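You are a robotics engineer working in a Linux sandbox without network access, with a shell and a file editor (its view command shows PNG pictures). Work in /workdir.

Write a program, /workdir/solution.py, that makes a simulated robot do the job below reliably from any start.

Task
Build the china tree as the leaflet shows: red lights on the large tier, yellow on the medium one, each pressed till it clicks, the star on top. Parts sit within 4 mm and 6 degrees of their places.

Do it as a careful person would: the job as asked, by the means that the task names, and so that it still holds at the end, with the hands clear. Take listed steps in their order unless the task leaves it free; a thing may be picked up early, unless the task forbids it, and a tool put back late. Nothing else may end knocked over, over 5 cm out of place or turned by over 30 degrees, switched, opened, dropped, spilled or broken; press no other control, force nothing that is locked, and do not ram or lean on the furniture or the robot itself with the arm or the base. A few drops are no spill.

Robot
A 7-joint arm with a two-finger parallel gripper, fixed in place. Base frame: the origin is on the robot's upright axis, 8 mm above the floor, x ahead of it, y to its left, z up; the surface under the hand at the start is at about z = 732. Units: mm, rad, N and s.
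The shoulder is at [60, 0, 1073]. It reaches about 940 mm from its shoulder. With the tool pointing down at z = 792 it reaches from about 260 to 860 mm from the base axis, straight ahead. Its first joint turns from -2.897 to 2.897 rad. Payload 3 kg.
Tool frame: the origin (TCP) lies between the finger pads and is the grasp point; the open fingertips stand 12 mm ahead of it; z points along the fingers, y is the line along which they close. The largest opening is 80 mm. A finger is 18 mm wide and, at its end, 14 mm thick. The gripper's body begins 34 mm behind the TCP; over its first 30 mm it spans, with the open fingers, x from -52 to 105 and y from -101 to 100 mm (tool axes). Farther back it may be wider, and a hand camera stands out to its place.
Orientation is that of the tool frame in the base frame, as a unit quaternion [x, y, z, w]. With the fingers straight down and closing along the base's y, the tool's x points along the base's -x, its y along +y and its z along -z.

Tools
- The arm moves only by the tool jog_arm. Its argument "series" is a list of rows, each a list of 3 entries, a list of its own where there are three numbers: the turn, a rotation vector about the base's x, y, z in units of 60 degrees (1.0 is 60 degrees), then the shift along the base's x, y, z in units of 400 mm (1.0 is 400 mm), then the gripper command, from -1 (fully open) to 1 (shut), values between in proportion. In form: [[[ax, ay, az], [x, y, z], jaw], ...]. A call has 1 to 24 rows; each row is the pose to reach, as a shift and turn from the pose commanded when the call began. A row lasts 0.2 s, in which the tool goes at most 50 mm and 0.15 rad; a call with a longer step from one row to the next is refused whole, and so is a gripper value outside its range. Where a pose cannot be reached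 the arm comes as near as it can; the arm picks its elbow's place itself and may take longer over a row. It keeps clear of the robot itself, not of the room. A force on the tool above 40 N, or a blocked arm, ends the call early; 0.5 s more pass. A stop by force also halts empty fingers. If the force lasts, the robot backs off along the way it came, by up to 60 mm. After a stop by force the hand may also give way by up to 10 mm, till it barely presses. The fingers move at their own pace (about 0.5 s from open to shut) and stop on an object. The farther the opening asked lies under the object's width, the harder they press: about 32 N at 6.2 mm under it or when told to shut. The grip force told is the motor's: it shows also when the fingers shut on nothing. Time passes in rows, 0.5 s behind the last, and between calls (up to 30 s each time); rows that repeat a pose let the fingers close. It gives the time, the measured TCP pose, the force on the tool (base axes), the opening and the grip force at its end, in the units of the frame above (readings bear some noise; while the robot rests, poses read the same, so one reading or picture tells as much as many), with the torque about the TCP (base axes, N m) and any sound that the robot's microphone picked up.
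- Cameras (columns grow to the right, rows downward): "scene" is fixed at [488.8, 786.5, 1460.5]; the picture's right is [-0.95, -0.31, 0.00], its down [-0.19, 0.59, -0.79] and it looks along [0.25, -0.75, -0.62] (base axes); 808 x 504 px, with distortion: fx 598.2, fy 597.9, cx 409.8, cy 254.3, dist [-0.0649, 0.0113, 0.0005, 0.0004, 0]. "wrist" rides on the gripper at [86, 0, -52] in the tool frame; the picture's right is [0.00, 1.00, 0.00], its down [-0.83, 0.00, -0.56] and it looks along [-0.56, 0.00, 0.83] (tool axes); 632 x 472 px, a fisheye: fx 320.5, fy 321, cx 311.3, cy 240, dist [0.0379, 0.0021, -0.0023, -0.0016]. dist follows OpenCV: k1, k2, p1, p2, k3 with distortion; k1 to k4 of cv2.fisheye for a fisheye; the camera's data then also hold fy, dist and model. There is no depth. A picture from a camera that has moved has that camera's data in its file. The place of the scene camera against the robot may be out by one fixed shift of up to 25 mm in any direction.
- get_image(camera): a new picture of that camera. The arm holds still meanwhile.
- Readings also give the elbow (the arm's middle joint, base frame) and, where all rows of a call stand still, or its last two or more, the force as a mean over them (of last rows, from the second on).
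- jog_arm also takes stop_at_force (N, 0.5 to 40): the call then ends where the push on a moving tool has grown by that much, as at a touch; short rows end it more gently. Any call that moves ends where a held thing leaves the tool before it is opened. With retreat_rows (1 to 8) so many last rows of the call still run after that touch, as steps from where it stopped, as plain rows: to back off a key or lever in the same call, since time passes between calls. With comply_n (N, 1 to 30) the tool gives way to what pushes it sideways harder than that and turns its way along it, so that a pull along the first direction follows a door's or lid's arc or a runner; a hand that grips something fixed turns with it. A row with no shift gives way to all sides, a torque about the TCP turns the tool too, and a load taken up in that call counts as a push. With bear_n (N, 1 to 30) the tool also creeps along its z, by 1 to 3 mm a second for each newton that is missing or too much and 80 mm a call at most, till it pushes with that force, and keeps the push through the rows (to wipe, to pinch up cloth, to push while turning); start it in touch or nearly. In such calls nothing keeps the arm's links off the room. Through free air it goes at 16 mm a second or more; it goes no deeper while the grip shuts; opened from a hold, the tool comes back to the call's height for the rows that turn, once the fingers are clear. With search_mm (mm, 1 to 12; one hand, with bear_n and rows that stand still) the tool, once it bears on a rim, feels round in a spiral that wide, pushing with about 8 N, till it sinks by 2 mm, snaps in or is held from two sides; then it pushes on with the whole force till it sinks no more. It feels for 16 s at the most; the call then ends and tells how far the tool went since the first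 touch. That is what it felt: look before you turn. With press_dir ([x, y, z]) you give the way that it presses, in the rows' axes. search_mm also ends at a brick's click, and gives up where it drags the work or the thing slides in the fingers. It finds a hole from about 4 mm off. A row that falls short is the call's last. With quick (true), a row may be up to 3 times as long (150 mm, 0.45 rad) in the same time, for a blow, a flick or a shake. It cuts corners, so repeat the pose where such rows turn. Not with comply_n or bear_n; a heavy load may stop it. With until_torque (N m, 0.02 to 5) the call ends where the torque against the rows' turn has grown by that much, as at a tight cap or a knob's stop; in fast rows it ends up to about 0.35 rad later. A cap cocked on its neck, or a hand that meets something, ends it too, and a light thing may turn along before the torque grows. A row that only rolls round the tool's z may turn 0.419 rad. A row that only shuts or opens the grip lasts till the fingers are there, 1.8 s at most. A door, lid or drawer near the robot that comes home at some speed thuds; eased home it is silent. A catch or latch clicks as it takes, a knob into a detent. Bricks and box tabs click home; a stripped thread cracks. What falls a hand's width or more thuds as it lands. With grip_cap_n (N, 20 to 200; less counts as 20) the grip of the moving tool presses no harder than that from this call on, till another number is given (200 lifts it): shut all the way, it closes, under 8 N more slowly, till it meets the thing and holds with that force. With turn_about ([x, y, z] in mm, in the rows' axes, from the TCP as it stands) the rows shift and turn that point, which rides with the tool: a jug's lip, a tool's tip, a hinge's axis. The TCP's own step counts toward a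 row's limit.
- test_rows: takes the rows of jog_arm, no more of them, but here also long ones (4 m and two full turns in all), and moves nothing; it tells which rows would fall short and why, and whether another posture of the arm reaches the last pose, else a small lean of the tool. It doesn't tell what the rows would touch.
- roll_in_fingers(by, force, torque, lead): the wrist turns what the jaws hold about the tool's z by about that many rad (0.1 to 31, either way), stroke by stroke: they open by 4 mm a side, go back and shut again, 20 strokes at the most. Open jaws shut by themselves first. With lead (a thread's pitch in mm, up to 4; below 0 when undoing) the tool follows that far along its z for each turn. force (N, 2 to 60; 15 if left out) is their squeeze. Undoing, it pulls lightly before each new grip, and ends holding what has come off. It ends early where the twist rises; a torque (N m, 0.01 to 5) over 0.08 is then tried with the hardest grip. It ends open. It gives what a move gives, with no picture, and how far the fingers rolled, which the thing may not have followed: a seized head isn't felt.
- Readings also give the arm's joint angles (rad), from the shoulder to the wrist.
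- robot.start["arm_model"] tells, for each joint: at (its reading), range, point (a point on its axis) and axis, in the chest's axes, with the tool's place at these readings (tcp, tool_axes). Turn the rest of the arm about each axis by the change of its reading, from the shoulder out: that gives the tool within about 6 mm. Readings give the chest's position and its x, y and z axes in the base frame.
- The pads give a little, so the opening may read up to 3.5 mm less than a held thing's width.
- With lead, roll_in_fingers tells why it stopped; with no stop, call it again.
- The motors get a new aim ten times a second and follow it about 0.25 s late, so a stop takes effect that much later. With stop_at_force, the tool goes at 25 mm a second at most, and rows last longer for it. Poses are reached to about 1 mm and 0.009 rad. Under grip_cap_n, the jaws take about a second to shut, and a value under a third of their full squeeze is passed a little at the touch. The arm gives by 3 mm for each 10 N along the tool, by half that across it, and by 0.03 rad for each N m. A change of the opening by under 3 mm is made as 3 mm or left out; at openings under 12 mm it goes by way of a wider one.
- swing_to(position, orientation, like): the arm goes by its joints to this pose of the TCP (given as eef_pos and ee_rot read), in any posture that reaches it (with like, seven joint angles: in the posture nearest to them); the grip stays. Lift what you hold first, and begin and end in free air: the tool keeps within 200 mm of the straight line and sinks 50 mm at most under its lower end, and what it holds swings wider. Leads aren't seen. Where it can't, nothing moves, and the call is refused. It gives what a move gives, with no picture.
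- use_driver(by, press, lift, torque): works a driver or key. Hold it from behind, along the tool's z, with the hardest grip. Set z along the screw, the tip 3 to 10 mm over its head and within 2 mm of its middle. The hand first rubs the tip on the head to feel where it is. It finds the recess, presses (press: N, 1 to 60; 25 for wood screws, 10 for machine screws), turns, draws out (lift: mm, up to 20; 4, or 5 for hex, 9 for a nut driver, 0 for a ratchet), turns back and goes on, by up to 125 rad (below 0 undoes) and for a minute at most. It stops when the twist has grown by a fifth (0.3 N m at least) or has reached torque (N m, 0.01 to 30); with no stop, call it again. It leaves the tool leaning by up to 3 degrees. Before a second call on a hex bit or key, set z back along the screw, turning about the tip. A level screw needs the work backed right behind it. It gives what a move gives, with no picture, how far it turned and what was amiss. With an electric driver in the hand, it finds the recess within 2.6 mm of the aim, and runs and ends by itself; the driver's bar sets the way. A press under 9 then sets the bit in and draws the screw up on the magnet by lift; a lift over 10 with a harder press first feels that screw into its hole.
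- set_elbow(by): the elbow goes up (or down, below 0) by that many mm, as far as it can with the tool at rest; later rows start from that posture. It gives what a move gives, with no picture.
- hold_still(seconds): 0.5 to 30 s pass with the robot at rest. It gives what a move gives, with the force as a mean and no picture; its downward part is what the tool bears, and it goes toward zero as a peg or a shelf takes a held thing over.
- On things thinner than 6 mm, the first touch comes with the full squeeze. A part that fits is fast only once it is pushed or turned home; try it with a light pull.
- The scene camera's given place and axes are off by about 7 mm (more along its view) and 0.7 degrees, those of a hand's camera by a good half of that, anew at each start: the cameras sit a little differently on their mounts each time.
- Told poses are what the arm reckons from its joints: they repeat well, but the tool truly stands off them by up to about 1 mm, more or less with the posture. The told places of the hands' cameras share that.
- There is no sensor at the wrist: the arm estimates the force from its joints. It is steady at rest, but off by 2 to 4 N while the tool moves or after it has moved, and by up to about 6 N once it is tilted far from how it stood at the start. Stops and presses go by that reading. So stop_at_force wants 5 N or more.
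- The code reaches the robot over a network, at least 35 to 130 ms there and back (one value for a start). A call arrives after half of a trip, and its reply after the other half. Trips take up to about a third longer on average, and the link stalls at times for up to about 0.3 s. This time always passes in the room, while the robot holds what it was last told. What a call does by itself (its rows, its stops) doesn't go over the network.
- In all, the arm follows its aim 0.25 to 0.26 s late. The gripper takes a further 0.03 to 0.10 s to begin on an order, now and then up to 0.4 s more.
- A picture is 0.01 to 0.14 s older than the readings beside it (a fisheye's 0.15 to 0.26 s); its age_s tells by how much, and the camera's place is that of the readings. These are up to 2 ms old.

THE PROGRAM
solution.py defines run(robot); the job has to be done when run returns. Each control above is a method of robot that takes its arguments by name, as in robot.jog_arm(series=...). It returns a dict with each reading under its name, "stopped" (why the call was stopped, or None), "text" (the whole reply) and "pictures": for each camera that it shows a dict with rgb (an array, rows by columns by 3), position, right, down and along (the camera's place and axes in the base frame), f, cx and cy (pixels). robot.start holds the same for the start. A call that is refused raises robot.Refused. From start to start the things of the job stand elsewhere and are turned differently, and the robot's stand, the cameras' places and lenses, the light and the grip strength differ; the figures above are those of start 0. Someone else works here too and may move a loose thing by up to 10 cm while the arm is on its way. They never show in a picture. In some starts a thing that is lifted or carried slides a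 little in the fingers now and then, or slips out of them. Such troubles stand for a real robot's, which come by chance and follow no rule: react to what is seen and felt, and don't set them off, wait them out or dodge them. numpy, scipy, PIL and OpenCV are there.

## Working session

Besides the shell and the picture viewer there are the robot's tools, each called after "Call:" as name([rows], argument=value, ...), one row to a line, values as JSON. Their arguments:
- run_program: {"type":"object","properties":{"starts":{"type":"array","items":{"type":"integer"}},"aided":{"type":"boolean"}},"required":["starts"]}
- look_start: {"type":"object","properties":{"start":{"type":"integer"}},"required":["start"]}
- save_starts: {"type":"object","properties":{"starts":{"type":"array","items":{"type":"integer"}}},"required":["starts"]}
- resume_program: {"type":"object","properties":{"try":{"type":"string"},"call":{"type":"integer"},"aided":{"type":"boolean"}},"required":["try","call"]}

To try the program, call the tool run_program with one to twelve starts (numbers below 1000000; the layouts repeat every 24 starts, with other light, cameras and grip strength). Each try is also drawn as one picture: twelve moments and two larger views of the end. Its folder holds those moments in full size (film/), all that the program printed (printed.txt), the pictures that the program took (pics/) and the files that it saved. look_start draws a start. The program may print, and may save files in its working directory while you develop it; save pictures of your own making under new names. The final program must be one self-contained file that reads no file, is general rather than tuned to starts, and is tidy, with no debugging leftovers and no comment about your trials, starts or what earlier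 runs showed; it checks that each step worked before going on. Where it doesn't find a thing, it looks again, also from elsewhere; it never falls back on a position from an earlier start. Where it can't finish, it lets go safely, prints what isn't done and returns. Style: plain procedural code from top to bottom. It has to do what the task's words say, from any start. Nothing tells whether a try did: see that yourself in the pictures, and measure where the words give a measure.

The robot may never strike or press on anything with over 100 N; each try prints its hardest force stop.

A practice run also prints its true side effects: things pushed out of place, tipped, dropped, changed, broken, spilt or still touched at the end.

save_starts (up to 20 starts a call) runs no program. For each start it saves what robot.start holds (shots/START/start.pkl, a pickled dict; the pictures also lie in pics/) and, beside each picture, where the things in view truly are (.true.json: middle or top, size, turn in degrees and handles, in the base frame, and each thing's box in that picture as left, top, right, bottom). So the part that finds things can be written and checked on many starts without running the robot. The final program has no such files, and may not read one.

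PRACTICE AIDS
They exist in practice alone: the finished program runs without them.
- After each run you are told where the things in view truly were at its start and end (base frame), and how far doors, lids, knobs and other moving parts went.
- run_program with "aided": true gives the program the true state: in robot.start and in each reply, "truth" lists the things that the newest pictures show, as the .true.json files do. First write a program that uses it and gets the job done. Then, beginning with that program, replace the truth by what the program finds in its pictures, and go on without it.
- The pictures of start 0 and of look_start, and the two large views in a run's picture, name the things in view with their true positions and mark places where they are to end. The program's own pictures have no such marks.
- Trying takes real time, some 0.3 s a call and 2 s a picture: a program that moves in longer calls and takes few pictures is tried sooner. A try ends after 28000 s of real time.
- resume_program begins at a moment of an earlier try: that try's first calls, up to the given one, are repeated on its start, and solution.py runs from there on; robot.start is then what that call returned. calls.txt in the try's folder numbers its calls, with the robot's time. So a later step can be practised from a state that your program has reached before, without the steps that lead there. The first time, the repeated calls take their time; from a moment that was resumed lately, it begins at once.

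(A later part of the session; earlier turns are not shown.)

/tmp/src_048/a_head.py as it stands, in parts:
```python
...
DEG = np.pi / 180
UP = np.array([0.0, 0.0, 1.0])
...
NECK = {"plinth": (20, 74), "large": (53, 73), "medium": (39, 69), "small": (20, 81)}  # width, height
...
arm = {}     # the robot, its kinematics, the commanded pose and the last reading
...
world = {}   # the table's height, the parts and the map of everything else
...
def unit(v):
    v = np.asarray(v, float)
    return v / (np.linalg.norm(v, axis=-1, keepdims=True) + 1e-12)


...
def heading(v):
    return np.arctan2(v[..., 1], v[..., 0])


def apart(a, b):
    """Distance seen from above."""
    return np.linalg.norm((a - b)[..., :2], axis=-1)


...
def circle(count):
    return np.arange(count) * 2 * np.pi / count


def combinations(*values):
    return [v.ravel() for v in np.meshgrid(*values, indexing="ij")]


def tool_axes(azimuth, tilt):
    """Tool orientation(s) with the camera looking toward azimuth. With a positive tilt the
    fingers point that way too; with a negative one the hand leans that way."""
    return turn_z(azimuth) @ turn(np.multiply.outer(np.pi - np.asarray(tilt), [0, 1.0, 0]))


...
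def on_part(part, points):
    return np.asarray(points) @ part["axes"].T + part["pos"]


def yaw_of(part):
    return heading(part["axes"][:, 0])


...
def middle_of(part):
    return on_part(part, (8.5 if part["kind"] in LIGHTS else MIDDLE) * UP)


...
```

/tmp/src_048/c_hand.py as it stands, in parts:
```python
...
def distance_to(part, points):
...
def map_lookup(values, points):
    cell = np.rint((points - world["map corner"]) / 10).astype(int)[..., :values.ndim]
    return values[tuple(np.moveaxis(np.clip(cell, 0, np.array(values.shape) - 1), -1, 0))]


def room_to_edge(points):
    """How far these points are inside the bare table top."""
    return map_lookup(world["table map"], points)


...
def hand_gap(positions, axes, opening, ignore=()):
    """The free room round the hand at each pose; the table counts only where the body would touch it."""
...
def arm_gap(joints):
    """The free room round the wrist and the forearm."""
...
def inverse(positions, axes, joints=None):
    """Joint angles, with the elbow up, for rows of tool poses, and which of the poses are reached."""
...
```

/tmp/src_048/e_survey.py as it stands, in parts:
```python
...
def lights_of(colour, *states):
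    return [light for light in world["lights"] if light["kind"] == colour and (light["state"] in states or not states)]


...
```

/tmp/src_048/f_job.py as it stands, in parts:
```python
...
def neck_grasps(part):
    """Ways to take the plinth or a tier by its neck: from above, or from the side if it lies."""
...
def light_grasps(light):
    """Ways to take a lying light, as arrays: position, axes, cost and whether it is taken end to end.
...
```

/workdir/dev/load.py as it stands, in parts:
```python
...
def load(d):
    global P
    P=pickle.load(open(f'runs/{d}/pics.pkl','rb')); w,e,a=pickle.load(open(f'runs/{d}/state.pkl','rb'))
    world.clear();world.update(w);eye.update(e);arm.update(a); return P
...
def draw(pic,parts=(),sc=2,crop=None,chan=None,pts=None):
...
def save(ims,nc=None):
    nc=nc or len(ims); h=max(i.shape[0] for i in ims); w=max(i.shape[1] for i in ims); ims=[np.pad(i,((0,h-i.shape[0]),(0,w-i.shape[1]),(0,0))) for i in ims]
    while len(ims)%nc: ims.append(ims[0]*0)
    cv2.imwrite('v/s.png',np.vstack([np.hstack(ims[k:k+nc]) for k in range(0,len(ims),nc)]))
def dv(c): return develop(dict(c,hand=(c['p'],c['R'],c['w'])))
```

```bash
cd /workdir && cat dev/load.py dev/ed.py mk.sh chk lg; sed -n 300,310p src/f_job.py
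```

```text
import glob,pickle,time,sys
for _f in sorted(glob.glob('/workdir/src/*.py')): exec(open(_f).read())
np.set_printoptions(precision=2,suppress=True,linewidth=170)
def load(d):
    global P
    P=pickle.load(open(f'runs/{d}/pics.pkl','rb')); w,e,a=pickle.load(open(f'runs/{d}/state.pkl','rb'))
    world.clear();world.update(w);eye.update(e);arm.update(a); return P
def at(i):
    c=P[i]; world.update(pickle.loads(pickle.dumps(c['world']))); eye.update(c['eye']); arm['reading']=dict(arm['reading'],eef_pos=c['p'],ee_rot=Rotation.from_matrix(c['R']).as_quat(),gripper_width=c['w']); return dv(c)
def draw(pic,parts=(),sc=2,crop=None,chan=None,pts=None):
    im=pic['rgb'][:,:,::-1].copy() if chan is None else np.dstack([(pic[chan]*255).clip(0,255).astype(np.uint8)]*3)
    im=cv2.resize(im,None,fx=sc,fy=sc,interpolation=cv2.INTER_CUBIC)
    L=[] if pts is None else [pts]
    for p in parts:
        _,cu,f=outlines(p,camera_pose(pic)[0]); L.append(cu[f])
    for X in L:
        for u in project(pic,X): cv2.circle(im,tuple(((u+.5)*sc-.5).round().astype(int)),1,(255,255,0),-1)
    if crop: im=im[int(crop[1]*sc):int(crop[3]*sc),int(crop[0]*sc):int(crop[2]*sc)]
    return im
def save(ims,nc=None):
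    nc=nc or len(ims); h=max(i.shape[0] for i in ims); w=max(i.shape[1] for i in ims); ims=[np.pad(i,((0,h-i.shape[0]),(0,w-i.shape[1]),(0,0))) for i in ims]
    while len(ims)%nc: ims.append(ims[0]*0)
    cv2.imwrite('v/s.png',np.vstack([np.hstack(ims[k:k+nc]) for k in range(0,len(ims),nc)]))
def dv(c): return develop(dict(c,hand=(c['p'],c['R'],c['w'])))
import re
def sub(f,a,b):
    s=open(f).read(); assert s.count(a)==1,(f,a,s.count(a)); open(f,'w').write(s.replace(a,b))
def fn(f,name,new):
    s=open(f).read(); m=re.search(r'^def %s\(.*?(?=^\S|\Z)'%name,s,re.S|re.M); assert m,name
    open(f,'w').write(s[:m.start()]+(new.strip('\n')+'\n\n\n' if new else '')+s[m.end():])
A,B,C,D,S,F=['src/'+n for n in 'a_head.py b_vision.py c_hand.py d_move.py e_survey.py f_job.py'.split()]; G='dev/debug.py'
#!/bin/bash
cd /workdir; cat src/*.py | sed -e :a -e '/^\n*$/{$d;N;ba' -e '}' > solution.py
if [ "$1" != final ]; then cat dev/debug.py >> solution.py; [ -n "$1" ] && echo "_RESUME = ('$1', $2)" >> solution.py && grep "== step $2 " runs/$1/log.txt; fi
python -c "import ast;ast.parse(open('solution.py').read())"
#!/bin/bash
# chk NNN : short report of each start of a run
for d in /workdir/runs/$1_*; do echo "== $(basename $d) snaps $(grep -c snap $d/log.txt) presses $(grep -c '^ *[0-9]* *press_home' $d/log.txt) seats $(grep -c '^ *[0-9]* *seat_tier' $d/log.txt)"; grep -e '!!' -e '~~' -e Traceback $d/log.txt | sed 's/  */ /g; s/pose\[.*\] c[0-9.]*//' | cut -c1-130 | head -n ${2:-6}; done
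#!/bin/bash
# lg run [from] [to] [extra grep -v]
awk -v a=${2:-0} -v b=${3:-99999} '$1+0>=a && $1+0<=b || $1+0==0&&NR>3' /workdir/runs/$1/log.txt | grep -v -e travel -e ' pic ' -e find_large -e set_table -e put_away -e "${4:-zzz}" | sed 's/  */ /g' | cut -c1-190
def lever(tier, socket, side, tip):
    """The tool pose with one fingertip on the tier's ledge and the other this high over a socket."""
    radius, height = LEDGE[tier["kind"]]
    span = SOCKET_RADIUS[tier["kind"]] - radius
    outward = level(circle(4)[socket])
    rock = turn(np.cross(UP, outward) * np.arcsin((height - SOCKET_HEIGHT - tip) / span))
    position = radius * outward + height * UP + rock @ (STRADDLE[tier["kind"]][0] * outward + FINGERTIP * UP)
    yaw = turn_z(yaw_of(tier))
    return tier["pos"] + yaw @ position, yaw @ rock @ tool_axes(heading(outward) + side * np.pi / 2, 0)
```

```bash
cd /workdir && cat > /tmp/t49.py <<'E'
exec(open('/workdir/dev/load.py').read())
load('049_start49')
t=world['large']; print(t['pos'], t['state'], arm['shoulder'], apart(t['pos'],arm['shoulder']), world['table'], heading(t['pos']-arm['shoulder']))
for k in ('plinth','medium','small','block'): print(k,world[k]['pos'])
picks=neck_grasps(t); print(len(picks))
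for p in picks[:8]: print(p['pos'],p['axes'][:,2],p['joints'],round(p['cost'],1))
width,height=NECK['large']
tilts=np.arange(-80,81,8)
azimuth,tilt=combinations(circle(24),tilts*DEG)
axes=tool_axes(azimuth,tilt); pos=on_part(t,np.outer(height+5*abs(tilt)*np.cos(tilt),UP))
d=np.linalg.norm(pos-207*axes[:,:,2]-arm['shoulder'],axis=1)
gap=hand_gap(pos,axes,73,[t])
b,r=inverse(pos,axes); a,ra=inverse(pos+70*UP,axes,b)
for i in np.flatnonzero(d<815): print(round(azimuth[i]/DEG),round(tilt[i]/DEG),round(d[i]),round(gap[i]),r[i],ra[i],b[i],round(arm_gap(b[i:i+1])[0]))
print(arm['limits'])
E
python /tmp/t49.py; ./lg 049_start49 0 56 | tail -20
```

```text
[106.46 909.92 743.7 ] loose [  60.      0.09 1073.1 ] 911.0066007471354 743.7 1.5197771242450615
plinth [330.46 743.92 743.7 ]
medium [518.46 655.92 743.7 ]
small [620.46 395.92 743.7 ]
block [396.78 489.94 743.7 ]
0
45 48 812 117 False False [ 1.75  1.6  -0.75  0.55 -0.01  0.7   1.16] 38
45 56 804 113 False False [ 1.78  1.61 -0.85  0.55 -0.1   0.63  1.32] 41
45 64 800 109 False False [ 1.8   1.61 -0.93  0.55 -0.25  0.59  1.52] 48
45 72 799 -1 False False [ 1.8   1.61 -0.9   0.55 -0.54  0.61  1.74] 41
45 80 802 -1 False False [ 1.52  1.61  0.47  0.55 -2.19  0.91  1.96] -13
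60 40 801 125 False False [ 1.67  1.54 -0.44  0.55 -0.01  0.6   0.74] 58
60 48 786 121 False True [ 1.71  1.57 -0.58  0.55 -0.03  0.46  0.87] 45
60 56 775 117 False True [ 1.74  1.6  -0.71  0.55 -0.13  0.34  1.09] 29
60 64 768 112 False True [ 1.73  1.61 -0.75  0.55 -0.49  0.28  1.45] 20
60 72 765 -1 False False [ 1.55  1.54 -0.07  0.55 -1.68  0.46  1.93] 14
60 80 767 -1 False True [ 1.32  1.61  0.87  0.55 -2.74  0.71  1.96] 37
75 32 808 125 False False [ 1.57  1.51 -0.16  0.55 -0.    0.66  0.3 ] 76
75 40 787 120 False True [ 1.59  1.52 -0.22  0.55 -0.01  0.47  0.35] 70
75 48 770 115 False True [ 1.61  1.54 -0.29  0.55 -0.05  0.29  0.45] 52
75 56 757 113 False True [ 1.65  1.59 -0.46  0.55 -0.03  0.12  0.6 ] 23
75 64 748 109 False True [ 1.68  1.61 -0.72  0.55 -0.13 -0.01  0.96] 25
75 72 744 -1 False True [ 1.73  1.61 -1.24  0.55 -0.44 -0.08  1.77] 101
75 80 746 -1 False False [ 1.9   1.61 -1.12  0.81  0.57 -0.36  0.77] 61
90 32 805 104 False False [ 1.51  1.51  0.04  0.55  0.    0.64 -0.07] 84
90 40 784 94 False True [ 1.5   1.51  0.05  0.55  0.    0.44 -0.09] 79
90 48 766 89 False True [ 1.5   1.53  0.07  0.55  0.01  0.24 -0.12] 62
90 56 752 89 False True [ 1.49  1.58  0.13  0.55  0.    0.06 -0.15] 29
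90 64 743 94 False True [ 1.5   1.61  0.24  0.55  0.21 -0.1  -0.46] -2
90 72 739 -1 False True [ 1.4   1.61  0.77  0.55 -0.02 -0.25 -0.8 ] 35
90 80 741 -1 False False [ 1.33  1.61  0.92  0.61 -0.21 -0.45 -0.81] 48
105 32 811 93 False False [ 1.44  1.52  0.22  0.55  0.    0.69 -0.44] 72
105 40 791 82 False False [ 1.41  1.52  0.31  0.55  0.01  0.51 -0.51] 65
105 48 775 76 False True [ 1.39  1.55  0.41  0.55  0.05  0.34 -0.64] 49
105 56 762 76 False True [ 1.36  1.59  0.56  0.55  0.13  0.2  -0.85] 26
105 64 754 83 False True [ 1.33  1.61  0.81  0.55  0.27  0.09 -1.22] 31
105 72 751 -1 False True [ 1.59  1.54 -0.16  0.55  2.03  0.32 -1.97] 13
105 80 752 -1 False True [ 1.65  1.55 -0.43  0.55  2.57  0.47 -2.22] 25
120 40 808 81 False False [ 1.35  1.55  0.51  0.55  0.01  0.67 -0.87] 54
120 48 795 75 False False [ 1.31  1.58  0.66  0.55  0.02  0.54 -1.  ] 43
120 56 785 76 False True [ 1.27  1.61  0.8   0.55  0.1   0.45 -1.19] 34
120 64 779 82 False True [ 1.27  1.61  0.82  0.55  0.4   0.4  -1.48] 30
120 72 777 -1 False True [ 1.4   1.56  0.3   0.55  1.34  0.52 -1.88] 7
120 80 780 -1 False True [ 1.53  1.57 -0.28  0.55  2.15  0.72 -2.06] -3
135 64 815 64 False False [ 1.23  1.61  0.94  0.55  0.23  0.73 -1.56] 50
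225 -80 802 103 False False [ 1.56  1.61  0.25  0.55 -1.97  0.87 -1.17] -28
225 -72 799 106 False False [ 1.8   1.61 -0.9   0.55 -0.53  0.61 -1.4 ] 41
225 -64 800 109 False False [ 1.8   1.61 -0.93  0.55 -0.25  0.59 -1.62] 48
225 -56 804 113 False False [ 1.78  1.61 -0.85  0.55 -0.1   0.63 -1.82] 41
225 -48 812 117 False False [ 1.75  1.6  -0.75  0.55 -0.01  0.7  -1.98] 38
240 -80 767 92 False True [ 1.47  1.55  0.29  0.55 -2.26  0.61 -1.02] 13
240 -72 765 101 False True [ 1.57  1.54 -0.14  0.55 -1.61  0.44 -1.21] 15
240 -64 768 112 False True [ 1.73  1.61 -0.75  0.55 -0.49  0.28 -1.69] 20
240 -56 775 117 False True [ 1.74  1.6  -0.71  0.55 -0.13  0.34 -2.06] 30
240 -48 786 121 False True [ 1.71  1.57 -0.58  0.55 -0.03  0.46 -2.27] 45
240 -40 801 125 False False [ 1.67  1.54 -0.44  0.55 -0.01  0.6  -2.41] 58
255 -80 746 87 False False [ 1.9   1.61 -1.12  0.81  0.57 -0.36 -2.38] 61
255 -72 744 98 False True [ 1.73  1.61 -1.23  0.55 -0.44 -0.08 -1.37] 101
255 -64 748 110 False True [ 1.68  1.61 -0.72  0.55 -0.13 -0.01 -2.19] 25
255 -56 757 114 False True [ 1.65  1.59 -0.46  0.55 -0.03  0.12 -2.54] 23
255 -48 770 117 False True [ 1.61  1.54 -0.29  0.55 -0.04  0.29 -2.69] 52
255 -40 787 121 False True [ 1.59  1.52 -0.22  0.55 -0.01  0.47 -2.79] 70
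255 -32 808 125 False False [ 1.57  1.51 -0.16  0.55 -0.    0.66 -2.84] 76
270 -80 741 66 False False [ 1.34  1.61  0.85  0.55 -0.5  -0.39 -3.53] 65
270 -72 739 87 False True [ 1.42  1.61  0.53  0.55 -0.16 -0.25 -3.53] 22
270 -64 743 105 False True [ 1.47  1.61  0.24  0.55  0.04 -0.1  -3.45] 6
270 -56 752 119 False True [ 1.49  1.58  0.13  0.55  0.    0.06 -3.3 ] 29
270 -48 766 122 False True [ 1.5   1.53  0.07  0.55  0.01  0.24 -3.26] 62
270 -40 784 123 False True [ 1.5   1.51  0.05  0.55  0.    0.44 -3.23] 79
270 -32 805 117 False False [ 1.51  1.51  0.04  0.55  0.    0.64 -3.21] 84
285 -80 752 45 False False [ 1.01  1.61  1.4   0.83 -1.31 -0.19 -3.53] 167
285 -72 751 70 False False [ 1.05  1.61  1.28  0.8  -1.03 -0.09 -3.53] 124
285 -64 754 94 False True [ 1.12  1.61  1.14  0.7  -0.87  0.05 -3.53] 98
285 -56 762 109 False True [ 1.19  1.61  0.99  0.6  -0.73  0.2  -3.53] 82
285 -48 775 109 False True [ 1.27  1.61  0.82  0.55 -0.57  0.37 -3.53] 65
285 -40 791 102 False False [ 1.35  1.56  0.56  0.55 -0.32  0.52 -3.53] 68
285 -32 811 102 False False [ 1.42  1.52  0.32  0.55 -0.12  0.69 -3.53] 73
300 -80 780 45 False False [ 0.79  1.61  1.66  1.23 -1.17  0.1  -3.53] 217
300 -72 777 69 False False [ 0.85  1.61  1.6   1.08 -1.11  0.2  -3.53] 194
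300 -64 779 90 False False [ 0.92  1.61  1.54  0.93 -1.07  0.31 -3.53] 180
300 -56 785 95 False False [ 1.    1.61  1.47  0.78 -1.03  0.43 -3.53] 173
300 -48 795 95 False False [ 1.1   1.61  1.4   0.61 -1.    0.58 -3.53] 163
300 -40 808 93 False False [ 1.21  1.61  1.23  0.55 -0.89  0.72 -3.53] 135
315 -64 815 64 False False [1.23 1.61 0.94 0.55 0.23 0.73 1.58] 50
[[-2.74 -1.61 -2.74  0.55 -2.74 -0.46 -3.53]
 [ 2.74  1.61  2.74  2.92  2.74  3.    1.96]]
 0 == step 1 finding the parts
 0 survey 
 18 calibrate 
 21 measure block@[395.6 491.8 740.9]/-44.5/0.0 -> 2.24 q1.00 true[ 1.4 -2.8 2.1] y-44.0 t0
 25 feel_down 718.24 0 -> 37.76 
 30 measure block@[394.3 490.7 740.9]/-44.5/0.0 -> 1.77 q1.00 true[ 2.7 -1.7 2.1] y-44.0 t0
 33 measure block@[398.7 491.9 740.9]/-44.5/0.0 -> 4.54 q0.99 true[-1.7 -2.9 2.1] y-44.0 t0
 36 measure block@[397.9 487.6 740.5]/-44.6/0.0 -> 4.38 q0.98 true[-0.9 1.4 2.5] y-44.0 t0
 36 find_loose_lights <6> -> [] 
 36 == step 2 the large tier with the red lights
 36 bring_to_hand large@[106.5 909.9 743.7]/45.0/0.0
 36 !! bring_to_hand large@[106.5 909.9 743.7]/45.0/0.0 NoRoom('no room or reach to move the large part')
 36 survey 
 54 find_loose_lights <6> -> [] 
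 54 bring_to_hand large@[106.5 909.9 743.7]/45.0/0.0
 54 !! bring_to_hand large@[106.5 909.9 743.7]/45.0/0.0 NoRoom('no room or reach to move the large part')
 54 survey 
```

```bash
cd /workdir && ls runs/049_start49 runs/049_start49/film; grep -n -e '!!' -e '~~' runs/049_start44/log.txt | cut -c1-200 | head -30;  grep -n -e '!!' -e '~~' -e seat_tier -e press_home -e inspect runs/049_start47/log.txt | cut -c1-200 | head -60
```

```text
runs/049_start49:
calls.txt
film
film.png
log.txt
pics
pics.pkl
printed.txt
solution.py
state.pkl
states.pkl

runs/049_start49/film:
00_0s.png
01_12s.png
02_26s.png
03_34s.png
04_45s.png
05_68s.png
06_86s.png
07_98s.png
08_116s.png
09_124s.png
10_141s.png
11_155s.png
95: 128     ~~ in hand jog_arm red tr [-75.4  -3.4  91.4] -53.0 96 0.0
96: 129     ~~ moved hold_still red tr [553.0, -13.0, 742.0] [-1. -1.  0.] 19.0 90 tcp [520.0, -55.4, 855.5] 0.0
97: 129    !! travel pose[ 574.4 -332.2  750.5] q[-0.5  0.7 -0.   1.9 -0.3  0.7 -0.9] c2.5 Trouble('the red part slipped out of the fingers')
150: 202    ~~ moved jog_arm tree s [609.0, -166.0, 776.0] [26.  0.  0.] 0.0 0 tcp [633.1, -81.9, 768.1] 29.9
151: 202    ~~ moved jog_arm drille [607.0, -84.0, 746.0] [27.  0.  0.] 0.0 0 tcp [633.1, -81.9, 768.1] 29.9
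161: 216     ~~ in hand jog_arm red tr [42.3  2.6 43.6] -51.0 86 0.0
162: 217    !! travel pose[ 546.5 -333.9  748.8] q[-0.6  0.6 -0.   2.1 -0.   0.5 -1.1] c2.0 Trouble('the red part slipped out of the fingers')
216: 291     ~~ in hand jog_arm yellow [43.9  1.3 47.8] 153.0 88 0.0
217: 292     ~~ moved hold_still yellow [550.0, -395.0, 751.0] [-3. -5. -9.] -7.0 90 tcp [572.2, -359.4, 807.3] 0.0
218: 292    !! travel pose[ 572.1 -359.6  749.1] q[-0.6  0.6 -0.   1.9 -0.   0.6 -1.7] c2.7 Trouble('the yellow part slipped out of the fingers')
391: 546  !! move_aside yellow@[ 695.1 -151.5  741.9]/-132.0/90.0 NoRoom('no room or reach to take a yellow light')
414: 568  !! move_aside yellow@[ 685.7 -163.7  741.9]/52.0/90.0 NoRoom('no room or reach to take a yellow light')
437: 589  !! move_aside yellow@[ 685.3 -163.3  741.9]/48.0/90.0 NoRoom('no room or reach to take a yellow light')
460: 610  !! move_aside yellow@[ 684.5 -163.3  741.9]/48.0/90.0 NoRoom('no room or reach to take a yellow light')
483: 631  !! move_aside yellow@[ 685.7 -163.7  741.9]/52.0/90.0 NoRoom('no room or reach to take a yellow light')
137: 198 seat_tier large@[106.1 522.6 737.6]/-4.7/0.0
154: 219 press_home red@[420.5 557.6 795.1]/12.0/0.2 large@[509.5 567.7 770.9]/6.7/0.2
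162: 229 press_home red@[519.1 480.3 794.7]/11.2/0.2 large@[508.9 568.6 770.4]/6.7/0.2
170: 242 inspect large@[509.1 568.6 770.4]/6.9/0.2
175: 247 seat_tier large@[509.7 568.5 770.5]/7.1/0.3
189: 265 inspect large@[509.4 568.2 771. ]/6.6/0.1
194: 268 seat_tier large@[509.4 567.7 770.6]/6.6/0.2
208: 286 inspect large@[509.5 568.1 770.8]/6.6/0.4
213: 289 seat_tier large@[509.3 567.8 770.4]/6.5/0.3
227: 307 press_home red@[598.  578.1 795.1]/-0.1/0.0 large@[509.2 567.8 770.7]/6.4/0.3
235: 317 inspect large@[508.7 567.5 770.9]/6.4/0.3
240: 322 seat_tier large@[508.3 567.8 770.6]/6.1/0.2
268: 358  inspect large@[509.  568.4 770.8]/6.8/0.1
274: 361 inspect large@[509.1 568.1 770.6]/6.8/0.4
279: 364 seat_tier large@[509.1 568.1 770.6]/6.8/0.4
293: 382 press_home red@[497.2 656.8 794.7]/0.1/0.5 large@[507.7 568.7 770.7]/6.9/0.5
300: 392 inspect large@[508.5 568.7 771.2]/6.9/0.1
414: 574 seat_tier medium@[206.4 471.8 737.6]/63.6/0.0
431: 595 press_home yellow@[545.8 617.6 852.5]/-11.3/0.2 medium@[507.6 568.2 828.4]/52.2/0.2
439: 605 press_home yellow@[458.4 606.6 852.4]/-10.5/0.4 medium@[507.8 568.2 828.6]/52.1/0.4
447: 616 press_home yellow@[469.2 519.3 852.2]/-11.4/0.7 medium@[507.7 568.7 829. ]/52.1/0.7
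454: 627 press_home yellow@[556.2 529.9 852.6]/-11.8/0.0 medium@[507.2 568.5 828.6]/51.8/0.0
462: 638 inspect medium@[507.5 567.7 828.5]/52.1/0.4
469: 642 seat_tier small@[707.5 117.9 737.6]/25.0/0.0
486: 662 inspect small@[507.1 568.4 882.9]/52.1/0.3
```

```bash
cd /workdir && ./lg 049_start44 190 206 ; ./lg 049_start44 440 570 | tail -50; sed -n 196,206p runs/049_start44/calls.txt | cut -c1-250
```

```text
 191 push 0.1/1 0.8/3 2.0/3 3.1/5 4.1/6 4.2/0 
 192 stem_showing red@[460.2 303.6 764.4]/-110.0/0.4 -> 3.00 q0.99 true[0.9 0.4 0.1] y-63.0 t1
 194 take_lying red@[546.7 -19.3 741.9]/56.0/90.0
 194 move_aside red@[546.7 -19.3 741.9]/56.0/90.0
 194 shift_block red@[546.7 -19.3 741.9]/56.0/90.0
 200 feel_down 768.00 4 -> -0.00 
 202 ~~ moved jog_arm tree s [609.0, -166.0, 776.0] [26. 0. 0.] 0.0 0 tcp [633.1, -81.9, 768.1] 29.9
 202 ~~ moved jog_arm drille [607.0, -84.0, 746.0] [27. 0. 0.] 0.0 0 tcp [633.1, -81.9, 768.1] 29.9
 206 measure block@[633.3 -82.2 735.8]/-89.0/0.0 -> 1.69 q1.00 true[-0.3 -1.8 0.2] y-89.0 t0
 443 measure medium@[423. 367.3 735.7]/42.6/0.0 -> 1.85 q0.78 true[-0. -0.3 0.3] y-47.0 t0
 443 check_held yellow@[378.9 410.5 862. ]/7.9/0.3 -> None q0.78 true[ 0.1 0.5 -0.5] y52.0 t1
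 445 feel_down 782.88 0 -> 0.52 
 451 push -0.0/3 1.2/3 2.9/4 4.0/5 4.1/2 
 452 stem_showing yellow@[379.7 412.2 765.6]/7.9/0.3 -> 5.50 q0.78 true[ 0.3 -0.2 -0.1] y52.0 t3
 454 take_lying yellow@[ 506. -144.6 741.9]/48.0/90.0
 454 move_aside yellow@[ 506. -144.6 741.9]/48.0/90.0
 460 approach yellow@[ 505.3 -146.8 741.9]/48.0/90.0 -> True q0.78 true[0. 0.5 0.1] y48.0 t90
 462 feel_down 748.00 3 -> 0.30 
 464 grasp yellow@[ 505.3 -146.8 741.9]/48.0/90.0 [ 510. -141.6 748. ] 24 12.40 -> True 
 464 lay_down yellow@[ 505.5 -147.1 742.2]/48.0/90.0
 469 feel_down 748.70 3 -> 0.40 
 476 approach yellow@[ 539.4 -333.5 741.9]/32.0/90.0 -> False q0.78 true[-0.7 -0.1 0.1] y120.0 t90
 479 approach yellow@[ 539.4 -333.5 741.9]/32.0/90.0 -> True q0.78 true[-0.7 -0.1 0.1] y120.0 t90
 481 feel_down 750.50 3 -> 0.00 
 483 grasp yellow@[ 539.4 -333.5 741.9]/32.0/90.0 [ 550.5 -326.6 750.5] 22 12.40 -> True 
 483 start_in_socket yellow@[ 539.4 -333.4 741.9]/32.0/90.0 medium@[423. 367.3 735.7]/42.6/0.0
 488 measure medium@[422.4 366.6 735.7]/43.3/0.0 -> 1.30 q0.78 true[0.6 0.4 0.3] y-46.0 t0
 488 check_held yellow@[464.3 320.9 860.9]/-100.2/0.3 -> None q0.78 true[ 0.8 0.2 -0.4] y-55.0 t1
 490 feel_down 784.26 0 -> -0.16 
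 497 push -0.4/1 1.2/3 2.6/3 3.6/3 4.3/5 4.5/2 
 498 stem_showing yellow@[464. 320.1 765.3]/-100.2/0.3 -> 3.50 q0.78 true[-0. 1. -0.8] y-56.0 t1
 500 take_lying yellow@[ 551. -390.7 741.9]/-124.0/90.0
 500 move_aside yellow@[ 551. -390.7 741.9]/-124.0/90.0
 506 approach yellow@[ 551.7 -392.2 741.9]/-124.0/90.0 -> True q0.78 true[ 0. -0.7 0.1] y146.0 t90
 508 feel_down 748.00 3 -> -0.00 
 510 grasp yellow@[ 551.7 -392.2 741.9]/-124.0/90.0 [ 547.8 -398. 748. ] 24 12.40 -> True 
 510 lay_down yellow@[ 551.4 -392. 741.9]/-124.0/90.0
 515 feel_down 749.00 3 -> -1.00 
 522 approach yellow@[ 606.1 -327.6 741.9]/-120.0/90.0 -> False q0.78 true[ 0.1 -0. 0.1] y150.0 t90
 525 approach yellow@[ 606.1 -327.6 741.9]/-120.0/90.0 -> True q0.78 true[ 0.1 -0. 0.1] y150.0 t90
 527 feel_down 750.49 3 -> 0.01 
 529 grasp yellow@[ 606.1 -327.6 741.9]/-120.0/90.0 [ 599.6 -338.9 750.5] 22 12.40 -> True 
 529 start_in_socket yellow@[ 605.8 -327.4 741.9]/-120.0/90.0 medium@[422.4 366.6 735.7]/43.3/0.0
 535 measure medium@[421.8 365.9 735.7]/42.2/0.0 -> 1.63 q0.79 true[0.2 0.1 0.3] y-47.0 t0
 535 check_held yellow@[376.9 324.8 861.6]/163.1/0.3 -> None q0.79 true[ 0.1 -0.8 -0.1] y-3.0 t1
 537 feel_down 783.61 0 -> 0.49 
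 543 push -0.4/1 1.4/3 2.9/4 4.0/6 4.0/3 
 544 stem_showing yellow@[374.7 322.8 765.7]/163.1/0.4 -> 5.50 q0.79 true[ 0.3 -0.8 -0.2] y-4.0 t2
 546 take_lying yellow@[ 695.1 -151.5 741.9]/-132.0/90.0
 546 move_aside yellow@[ 695.1 -151.5 741.9]/-132.0/90.0
 546 !! move_aside yellow@[ 695.1 -151.5 741.9]/-132.0/90.0 NoRoom('no room or reach to take a yellow light')
 546 survey 
 565 inspect medium@[421.8 365.9 735.7]/42.2/0.0
 568 measure medium@[420.6 364.8 734.6]/42.2/0.1 -> 1.64 q0.89 true[0.3 0.3 1.4] y-47.0 t0
 568 find_loose_lights <6> -> [] 
 568 take_lying yellow@[ 685.7 -163.7 741.9]/52.0/90.0
 568 move_aside yellow@[ 685.7 -163.7 741.9]/52.0/90.0
 568 !! move_aside yellow@[ 685.7 -163.7 741.9]/52.0/90.0 NoRoom('no room or reach to take a yellow light')
 568 survey 
196 295.2 s jog_arm
197 297.7 s swing_to
198 299.4 s jog_arm
199 300.8 s jog_arm
200 303.9 s jog_arm
201 304.7 s jog_arm
202 307.1 s jog_arm
203 308.7 s jog_arm
204 309.9 s jog_arm
205 310.9 s hold_still
206 311.0 s get_image
```

```bash
cd /workdir && cat > /tmp/t44.py <<'E'
exec(open('/workdir/dev/load.py').read())
load('049_start44')
for k in ('plinth','large','medium','small','block','star'): print(k,world[k]['pos'],world[k]['state'],round(yaw_of(world[k])/DEG))
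for l in world['lights']: print(l['kind'],l['state'],middle_of(l),round(heading(l['axes'][:,2])/DEG))
l=lights_of('yellow','loose')[0]
print(distance_to(world['block'],middle_of(l)), distance_to(world['star'],middle_of(l)), map_lookup(world['room map'],middle_of(l)), room_to_edge(middle_of(l)))
positions, axes, cost, endwise = light_grasps(l)
for name,ign in (('none',[]),('star',[world['star']]),('block',[world['block']]),('both',[world['block'],world['star']])):
    print(name,[ (hand_gap(positions[g],axes[g],o,[l]+ign)>0).sum() for g,o in ((~endwise,24),(~endwise,17),(endwise,46))])
print(len(P))
ds=sorted(range(len(P)-8,len(P)),key=lambda i:apart(P[i]['position'],l['pos']))[:2]
save([draw(dv(P[i]),[l],sc=1.3) for i in ds])
E
python /tmp/t44.py
```

```text
plinth [597.26 168.56 735.7 ] fitted 0
large [597.49 168.31 769.03] fitted -27
medium [420.73 364.7  734.63] loose 42
small [ 732.96 -304.03  735.7 ] loose 20
block [633.34 -82.2  735.81] loose -89
star [ 634.72 -164.19  755.8 ] standing -89
red fitted [676.87 127.34 801.42] 0
red fitted [638.52 247.67 801.42] 0
red fitted [518.2  209.32 801.63] 0
red fitted [556.55  88.99 801.64] 0
yellow started [378.89 410.78 767.53] 0
yellow started [374.67 322.64 767.2 ] 0
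yellow started [462.82 318.42 766.73] 0
yellow loose [ 690.96 -157.03  741.9 ] 52
18.853453567689876 48.389972606511016 296.16124838541646 310.16124838541646
none [np.int64(0), np.int64(0), np.int64(0)]
star [np.int64(0), np.int64(0), np.int64(0)]
block [np.int64(21), np.int64(21), np.int64(181)]
both [np.int64(71), np.int64(71), np.int64(602)]
107Traceback (most recent call last):
  File "/tmp/t44.py", line 12, in <module>
    save([draw(dv(P[i]),[l],sc=1.3) for i in ds])
          ~~~~^^^^^^^^^^^^^^^^^^^^^
  File "<string>", line 15, in draw
  File "<string>", line 94, in outlines
  File "<string>", line 138, in rim
KeyError: 'yellow'
```

View /workdir/v/s.png

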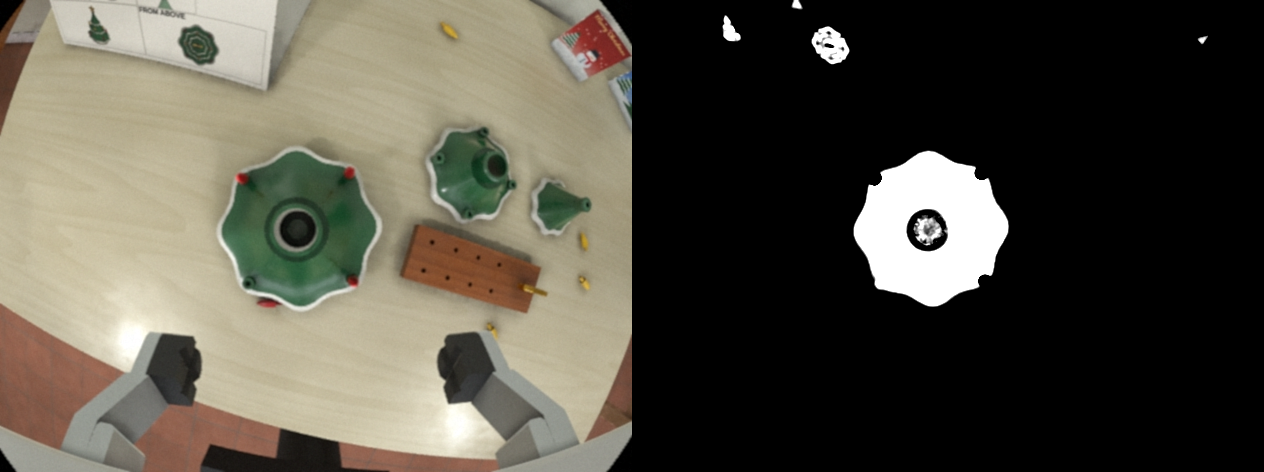

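```bash
cd /workdir && cat > /tmp/t49.py <<'E'
exec(open('/workdir/dev/load.py').read())
load('049_start49')
t=world['large']
out=unit((t['pos']-arm['shoulder'])*[1,1,0]); p0=t['pos'].copy()
for s in (0,2,4,6,8,10,14,20,30,50):
    t['pos']=p0-s*out; pk=neck_grasps(t); print(s,len(pk),[ (round(p['cost'],1),p['joints']) for p in pk[:1]])
import json,glob
for f in sorted(glob.glob('shots/*/pics/*scene*.true.json'),key=lambda f:int(f.split('/')[1])):
    d=json.load(open(f)); d=d if isinstance(d,list) else d.get('things',d)
    print(f.split('/')[1],end=' ')
    for e in d:
        n=e.get('name','')
        if 'tier' in n or 'plinth' in n or 'base' in n:
            m=e.get('middle') or e.get('top'); print(n[:6],round(np.hypot(m[0]-60,m[1])),end=' ')
    print()
E
python /tmp/t49.py; grep -h "large" runs/049_start49/printed.txt | head -3; for r in runs/*_start1 runs/*_start25; do echo $r; grep -m1 -e 'bring_to_hand' $r/log.txt; done
```

```text
0 0 []
2 0 []
4 4 [(np.float64(9.5), array([ 1.51,  1.24,  0.03,  0.89,  0.12,  0.17, -3.31]))]
6 4 [(np.float64(9.1), array([ 1.51,  1.23,  0.03,  0.92,  0.11,  0.16, -3.31]))]
8 9 [(np.float64(8.7), array([ 1.51,  1.21,  0.03,  0.94,  0.11,  0.15, -3.31]))]
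10 10 [(np.float64(8.4), array([ 1.51,  1.2 ,  0.04,  0.96,  0.11,  0.14, -3.31]))]
14 13 [(np.float64(7.6), array([ 1.52,  1.19,  0.01,  0.91,  0.08,  0.34, -3.26]))]
20 16 [(np.float64(6.8), array([ 1.52,  1.15,  0.01,  0.98,  0.08,  0.31, -3.27]))]
30 23 [(np.float64(5.8), array([ 1.52,  1.1 ,  0.01,  1.08,  0.09,  0.27, -3.28]))]
50 35 [(np.float64(4.0), array([ 1.52,  1.03,  0.01,  1.14,  0.06,  0.42, -3.24]))]
0 the large tier with the red lights: no room or reach to move the large part
the large tier with the red lights: no room or reach to move the large part
the large tier with the red lights: no room or reach to move the large part
runs/015_start1
runs/031_start1
  36 bring_to_hand large@[250.2 833.6 733.6]/45.0/0.0
runs/047_start25
  36 bring_to_hand large@[102.4 905.  739.6]/45.0/0.0
runs/048_start25
  36 bring_to_hand large@[102.4 905.  739.4]/45.0/0.0Traceback (most recent call last):
  File "/tmp/t49.py", line 14, in <module>
    m=e.get('middle') or e.get('top'); print(n[:6],round(np.hypot(m[0]-60,m[1])),end=' ')
                                                                  ~^^^
TypeError: 'NoneType' object is not subscriptable
grep: runs/015_start1/log.txt: No such file or directory
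```

Call:
save_starts(starts=[73,97,121,145,169,193,217,241,265,289])

```text
shots/73: start.pkl, pics/000_scene.true.json, pics/000_wrist.true.json
shots/97: start.pkl, pics/000_scene.true.json, pics/000_wrist.true.json
shots/121: start.pkl, pics/000_scene.true.json, pics/000_wrist.true.json
shots/145: start.pkl, pics/000_scene.true.json, pics/000_wrist.true.json
shots/169: start.pkl, pics/000_scene.true.json, pics/000_wrist.true.json
shots/193: start.pkl, pics/000_scene.true.json, pics/000_wrist.true.json
shots/217: start.pkl, pics/000_scene.true.json, pics/000_wrist.true.json
shots/241: start.pkl, pics/000_scene.true.json, pics/000_wrist.true.json
shots/265: start.pkl, pics/000_scene.true.json, pics/000_wrist.true.json
shots/289: start.pkl, pics/000_scene.true.json, pics/000_wrist.true.json
```

```bash
cd /workdir && head -c 600 shots/73/pics/000_scene.true.json; cat > /tmp/tt.py <<'E'
import json,glob,numpy as np
for f in sorted(glob.glob('shots/*/pics/*scene*.true.json'),key=lambda f:int(f.split('/')[1])):
    d=json.load(open(f)); d=d if isinstance(d,list) else d.get('things',d)
    print(f.split('/')[1],end=' ')
    for e in d:
        n=e.get('name','')
        if 'tier' in n or 'plinth' in n or 'base' in n:
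            m=[v for k,v in e.items() if isinstance(v,list) and len(v)==3][0]; print(n[:6],round(np.hypot(m[0]-60,m[1])),end=' ')
    print()
E
python /tmp/tt.py; grep -h -e '~~' -e 'true' runs/031_start1/log.txt | head -5
```

```text
{"time_s": 0.0, "things": [{"name": "china tree plinth", "centre": [331.0, 741.0, 775.0], "size": [148.0, 148.0, 87.0], "yaw": -33.0, "tilt": 0, "foot_top_z": [731.0, 819.0], "box": [423, 220, 490, 272]}, {"name": "large tree tier", "centre": [106.0, 904.0, 770.0], "size": [210.0, 210.0, 78.0], "yaw": -88.0, "tilt": 0, "foot_top_z": [731.0, 809.0], "box": [369, 158, 424, 214]}, {"name": "medium tree tier", "centre": [518.0, 652.0, 768.0], "size": [150.0, 150.0, 74.0], "yaw": -36.0, "tilt": 0, "foot_top_z": [731.0, 805.0], "box": [498, 265, 571, 324]}, {"name": "small tree tier", "centre": [6190 china  620 large  697 medium 653 small  713 
1 china  788 large  856 medium 837 small  773 
2 china  522 large  772 medium 866 small  784 
3 china  626 large  805 medium 732 small  691 
4 china  659 large  773 medium 654 small  701 
5 china  659 large  662 medium 728 small  795 
6 china  691 large  787 medium 728 small  561 
7 china  585 large  709 medium 788 small  746 
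8 china  794 large  803 medium 794 small  859 
9 china  701 large  777 medium 727 small  411 
10 china  704 large  802 medium 751 small  531 
11 china  622 large  759 medium 767 small  662 
12 china  689 large  886 medium 701 small  774 
13 china  698 large  704 medium 787 small  799 
14 china  468 large  716 medium 689 small  650 
15 china  662 large  817 medium 852 small  780 
16 china  540 large  657 medium 662 small  696 
17 china  638 large  772 medium 725 small  575 
18 china  443 large  696 medium 684 small  639 
19 china  688 large  731 medium 758 small  799 
20 china  564 large  726 medium 689 small  741 
21 china  669 large  795 medium 742 small  878 
22 china  652 large  768 medium 661 small  763 
23 china  766 large  698 medium 825 small  657 
73 china  789 large  905 medium 797 small  684 
97 china  789 large  905 medium 797 small  684 
121 china  789 large  905 medium 797 small  684 
145 china  789 large  905 medium 797 small  684 
169 china  718 large  741 medium 804 small  795 
193 china  718 large  741 medium 804 small  795 
217 china  789 large  905 medium 797 small  684 
241 china  788 large  856 medium 837 small  773 
265 china  788 large  856 medium 837 small  773 
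289 china  788 large  856 medium 837 small  773 
  21   measure block@[538.3 418.5 737.2]/-44.3/0.0 -> 0.96 q1.00 true[ 0.7  0.5 -3.2] y-44.0 t0
  30   measure block@[539.3 419.3 737.4]/-44.4/0.0 -> 1.31 q1.00 true[-0.3 -0.3 -3.4] y-44.0 t0
  33   measure block@[536.9 420.1 737.3]/-44.3/0.0 -> 2.53 q1.00 true[ 2.1 -1.1 -3.3] y-44.0 t0
  36   measure block@[538.6 421.9 737.4]/-44.3/0.0 -> 2.50 q0.99 true[ 0.4 -2.9 -3.4] y-44.0 t0
  39  measure large@[249.  834.7 733.1]/47.1/0.1 -> 3.32 q0.93 true[-0.9  0.3  0.9] y-88.0 t0
```

Call:
save_starts(starts=[1000,1001,1002,1003,1004,1005,1006,1007,1008,1009,1010,1011,1012,1013,1014,1015,1016,1017,1018,1019])

```text
shots/1000: start.pkl, pics/000_scene.true.json, pics/000_wrist.true.json
shots/1001: start.pkl, pics/000_scene.true.json, pics/000_wrist.true.json
shots/1002: start.pkl, pics/000_scene.true.json, pics/000_wrist.true.json
shots/1003: start.pkl, pics/000_scene.true.json, pics/000_wrist.true.json
shots/1004: start.pkl, pics/000_scene.true.json, pics/000_wrist.true.json
shots/1005: start.pkl, pics/000_scene.true.json, pics/000_wrist.true.json
shots/1006: start.pkl, pics/000_scene.true.json, pics/000_wrist.true.json
shots/1007: start.pkl, pics/000_scene.true.json, pics/000_wrist.true.json
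shots/1008: start.pkl, pics/000_scene.true.json, pics/000_wrist.true.json
shots/1009: start.pkl, pics/000_scene.true.json, pics/000_wrist.true.json
shots/1010: start.pkl, pics/000_scene.true.json, pics/000_wrist.true.json
shots/1011: start.pkl, pics/000_scene.true.json, pics/000_wrist.true.json
shots/1012: start.pkl, pics/000_scene.true.json, pics/000_wrist.true.json
shots/1013: start.pkl, pics/000_scene.true.json, pics/000_wrist.true.json
shots/1014: start.pkl, pics/000_scene.true.json, pics/000_wrist.true.json
shots/1015: start.pkl, pics/000_scene.true.json, pics/000_wrist.true.json
shots/1016: start.pkl, pics/000_scene.true.json, pics/000_wrist.true.json
shots/1017: start.pkl, pics/000_scene.true.json, pics/000_wrist.true.json
shots/1018: start.pkl, pics/000_scene.true.json, pics/000_wrist.true.json
shots/1019: start.pkl, pics/000_scene.true.json, pics/000_wrist.true.json
```

Call:
save_starts(starts=[1020,1021,1022,1023,1024,1025,1026,1027,1028,1029,1030,1031,1032,1033,1034,1035,1036,1037,1038,1039])

```text
shots/1020: start.pkl, pics/000_scene.true.json, pics/000_wrist.true.json
shots/1021: start.pkl, pics/000_scene.true.json, pics/000_wrist.true.json
shots/1022: start.pkl, pics/000_scene.true.json, pics/000_wrist.true.json
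shots/1023: start.pkl, pics/000_scene.true.json, pics/000_wrist.true.json
shots/1024: start.pkl, pics/000_scene.true.json, pics/000_wrist.true.json
shots/1025: start.pkl, pics/000_scene.true.json, pics/000_wrist.true.json
shots/1026: start.pkl, pics/000_scene.true.json, pics/000_wrist.true.json
shots/1027: start.pkl, pics/000_scene.true.json, pics/000_wrist.true.json
shots/1028: start.pkl, pics/000_scene.true.json, pics/000_wrist.true.json
shots/1029: start.pkl, pics/000_scene.true.json, pics/000_wrist.true.json
shots/1030: start.pkl, pics/000_scene.true.json, pics/000_wrist.true.json
shots/1031: start.pkl, pics/000_scene.true.json, pics/000_wrist.true.json
shots/1032: start.pkl, pics/000_scene.true.json, pics/000_wrist.true.json
shots/1033: start.pkl, pics/000_scene.true.json, pics/000_wrist.true.json
shots/1034: start.pkl, pics/000_scene.true.json, pics/000_wrist.true.json
shots/1035: start.pkl, pics/000_scene.true.json, pics/000_wrist.true.json
shots/1036: start.pkl, pics/000_scene.true.json, pics/000_wrist.true.json
shots/1037: start.pkl, pics/000_scene.true.json, pics/000_wrist.true.json
shots/1038: start.pkl, pics/000_scene.true.json, pics/000_wrist.true.json
shots/1039: start.pkl, pics/000_scene.true.json, pics/000_wrist.true.json
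```

Call:
save_starts(starts=[1040,1041,1042,1043,1044,1045,1046,1047,1048,1049,1050,1051,1052,1053,1054,1055,1056,1057,1058,1059])

```text
shots/1040: start.pkl, pics/000_scene.true.json, pics/000_wrist.true.json
shots/1041: start.pkl, pics/000_scene.true.json, pics/000_wrist.true.json
shots/1042: start.pkl, pics/000_scene.true.json, pics/000_wrist.true.json
shots/1043: start.pkl, pics/000_scene.true.json, pics/000_wrist.true.json
shots/1044: start.pkl, pics/000_scene.true.json, pics/000_wrist.true.json
shots/1045: start.pkl, pics/000_scene.true.json, pics/000_wrist.true.json
shots/1046: start.pkl, pics/000_scene.true.json, pics/000_wrist.true.json
shots/1047: start.pkl, pics/000_scene.true.json, pics/000_wrist.true.json
shots/1048: start.pkl, pics/000_scene.true.json, pics/000_wrist.true.json
shots/1049: start.pkl, pics/000_scene.true.json, pics/000_wrist.true.json
shots/1050: start.pkl, pics/000_scene.true.json, pics/000_wrist.true.json
shots/1051: start.pkl, pics/000_scene.true.json, pics/000_wrist.true.json
shots/1052: start.pkl, pics/000_scene.true.json, pics/000_wrist.true.json
shots/1053: start.pkl, pics/000_scene.true.json, pics/000_wrist.true.json
shots/1054: start.pkl, pics/000_scene.true.json, pics/000_wrist.true.json
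shots/1055: start.pkl, pics/000_scene.true.json, pics/000_wrist.true.json
shots/1056: start.pkl, pics/000_scene.true.json, pics/000_wrist.true.json
shots/1057: start.pkl, pics/000_scene.true.json, pics/000_wrist.true.json
shots/1058: start.pkl, pics/000_scene.true.json, pics/000_wrist.true.json
shots/1059: start.pkl, pics/000_scene.true.json, pics/000_wrist.true.json
```

```bash
cd /workdir && python /tmp/tt.py | awk '$1>=1000{print $1%24, $1, $3,$5,$7,$9}' | sort -n | column -c 160
```

```text
bash: column: command not found
```

```bash
cd /workdir && python /tmp/tt.py | awk '{print $1%24, $1, $3,$5,$7,$9}' | sort -n -k1 -k2 | awk '{if($1!=p)printf "\n%s: ",$1; p=$1; printf "[%s] %s %s %s %s  ",$2,$3,$4,$5,$6}' | grep -v '^1:'
```

```text
[0] 620 697 653 713  [1008] 620 697 653 713  [1032] 620 697 653 713  [1056] 620 697 653 713  
2: [2] 522 772 866 784  [1010] 522 771 866 784  [1034] 522 772 866 784  [1058] 522 771 866 784  
3: [3] 626 805 732 691  [1011] 626 805 732 691  [1035] 626 805 732 691  [1059] 626 805 732 691  
4: [4] 659 773 654 701  [1012] 659 773 654 701  [1036] 659 773 654 701  
5: [5] 659 662 728 795  [1013] 659 662 728 795  [1037] 658 662 728 795  
6: [6] 691 787 728 561  [1014] 691 787 728 561  [1038] 691 787 728 561  
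7: [7] 585 709 788 746  [1015] 585 709 788 746  [1039] 585 709 788 746  
8: [8] 794 803 794 859  [1016] 794 803 794 859  [1040] 794 803 794 859  
9: [9] 701 777 727 411  [1017] 700 777 727 411  [1041] 700 777 727 411  
10: [10] 704 802 751 531  [1018] 704 802 751 531  [1042] 704 802 751 531  
11: [11] 622 759 767 662  [1019] 617 773 749 633  [1043] 617 773 749 633  
12: [12] 689 886 701 774  [1020] 689 886 701 774  [1044] 689 886 701 774  
13: [13] 698 704 787 799  [1021] 698 704 787 799  [1045] 698 704 787 799  
14: [14] 468 716 689 650  [1022] 468 716 689 649  [1046] 468 716 689 649  
15: [15] 662 817 852 780  [1023] 662 817 852 780  [1047] 662 817 852 780  
16: [16] 540 657 662 696  [1000] 540 657 662 696  [1024] 540 657 662 695  [1048] 540 657 662 695  
17: [17] 638 772 725 575  [1001] 638 772 725 575  [1025] 638 772 725 575  [1049] 638 772 725 575  
18: [18] 443 696 684 639  [1002] 443 696 684 639  [1026] 443 696 684 639  [1050] 443 696 684 639  
19: [19] 688 731 758 799  [1003] 688 731 758 799  [1027] 688 731 758 799  [1051] 688 731 758 799  
20: [20] 564 726 689 741  [1004] 564 726 689 741  [1028] 564 726 689 741  [1052] 564 726 689 741  
21: [21] 669 795 742 878  [1005] 669 795 743 878  [1029] 669 795 742 878  [1053] 669 795 743 878  
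22: [22] 652 768 661 763  [1006] 652 768 661 763  [1030] 652 768 661 763  [1054] 652 768 661 763  
23: [23] 766 698 825 657  [1007] 766 698 825 657  [1031] 766 698 825 657  [1055] 766 698 824 657  
```

```bash
cd /workdir && cat > /tmp/dm.py <<'E'
import re,glob,numpy as np
rows=set()
for f in glob.glob('runs/*/log.txt'):
    for l in open(f):
        m=re.search(r'~~ moved (\w+) (.{5,6}) \[([^\]]*)\] \[([^\]]*)\] (\S+) (\d+) tcp \[([^\]]*)\] (\S+)',re.sub(' +',' ',l))
        if m:
            p=np.array(eval(m[3])); d=np.array([float(x) for x in m[4].split()])
            if 45<np.hypot(*d[:2])<105 and abs(d[2])<2 and float(m[8])>75:
                a=np.hypot(p[0]-60,p[1]); q=p+d; b=np.hypot(q[0]-60,q[1]); q=p-d; c=np.hypot(q[0]-60,q[1])
                rows.add((m[2],round(a),round(b),f.split('start')[1].split('/')[0]))
for r in sorted(rows,key=lambda r:-r[2])[:25]: print(r)
print(len(rows))
E
python /tmp/dm.py; grep -n "moved" dev/debug.py
```

```text
('yellow', 724, 738, '51')
1
83:            _log('~~ moved', n, t['name'][:6], o['centre'], d, t['yaw'] - o['yaw'], t['tilt'], 'tcp', r['eef_pos'], r['gripper_width'])
```

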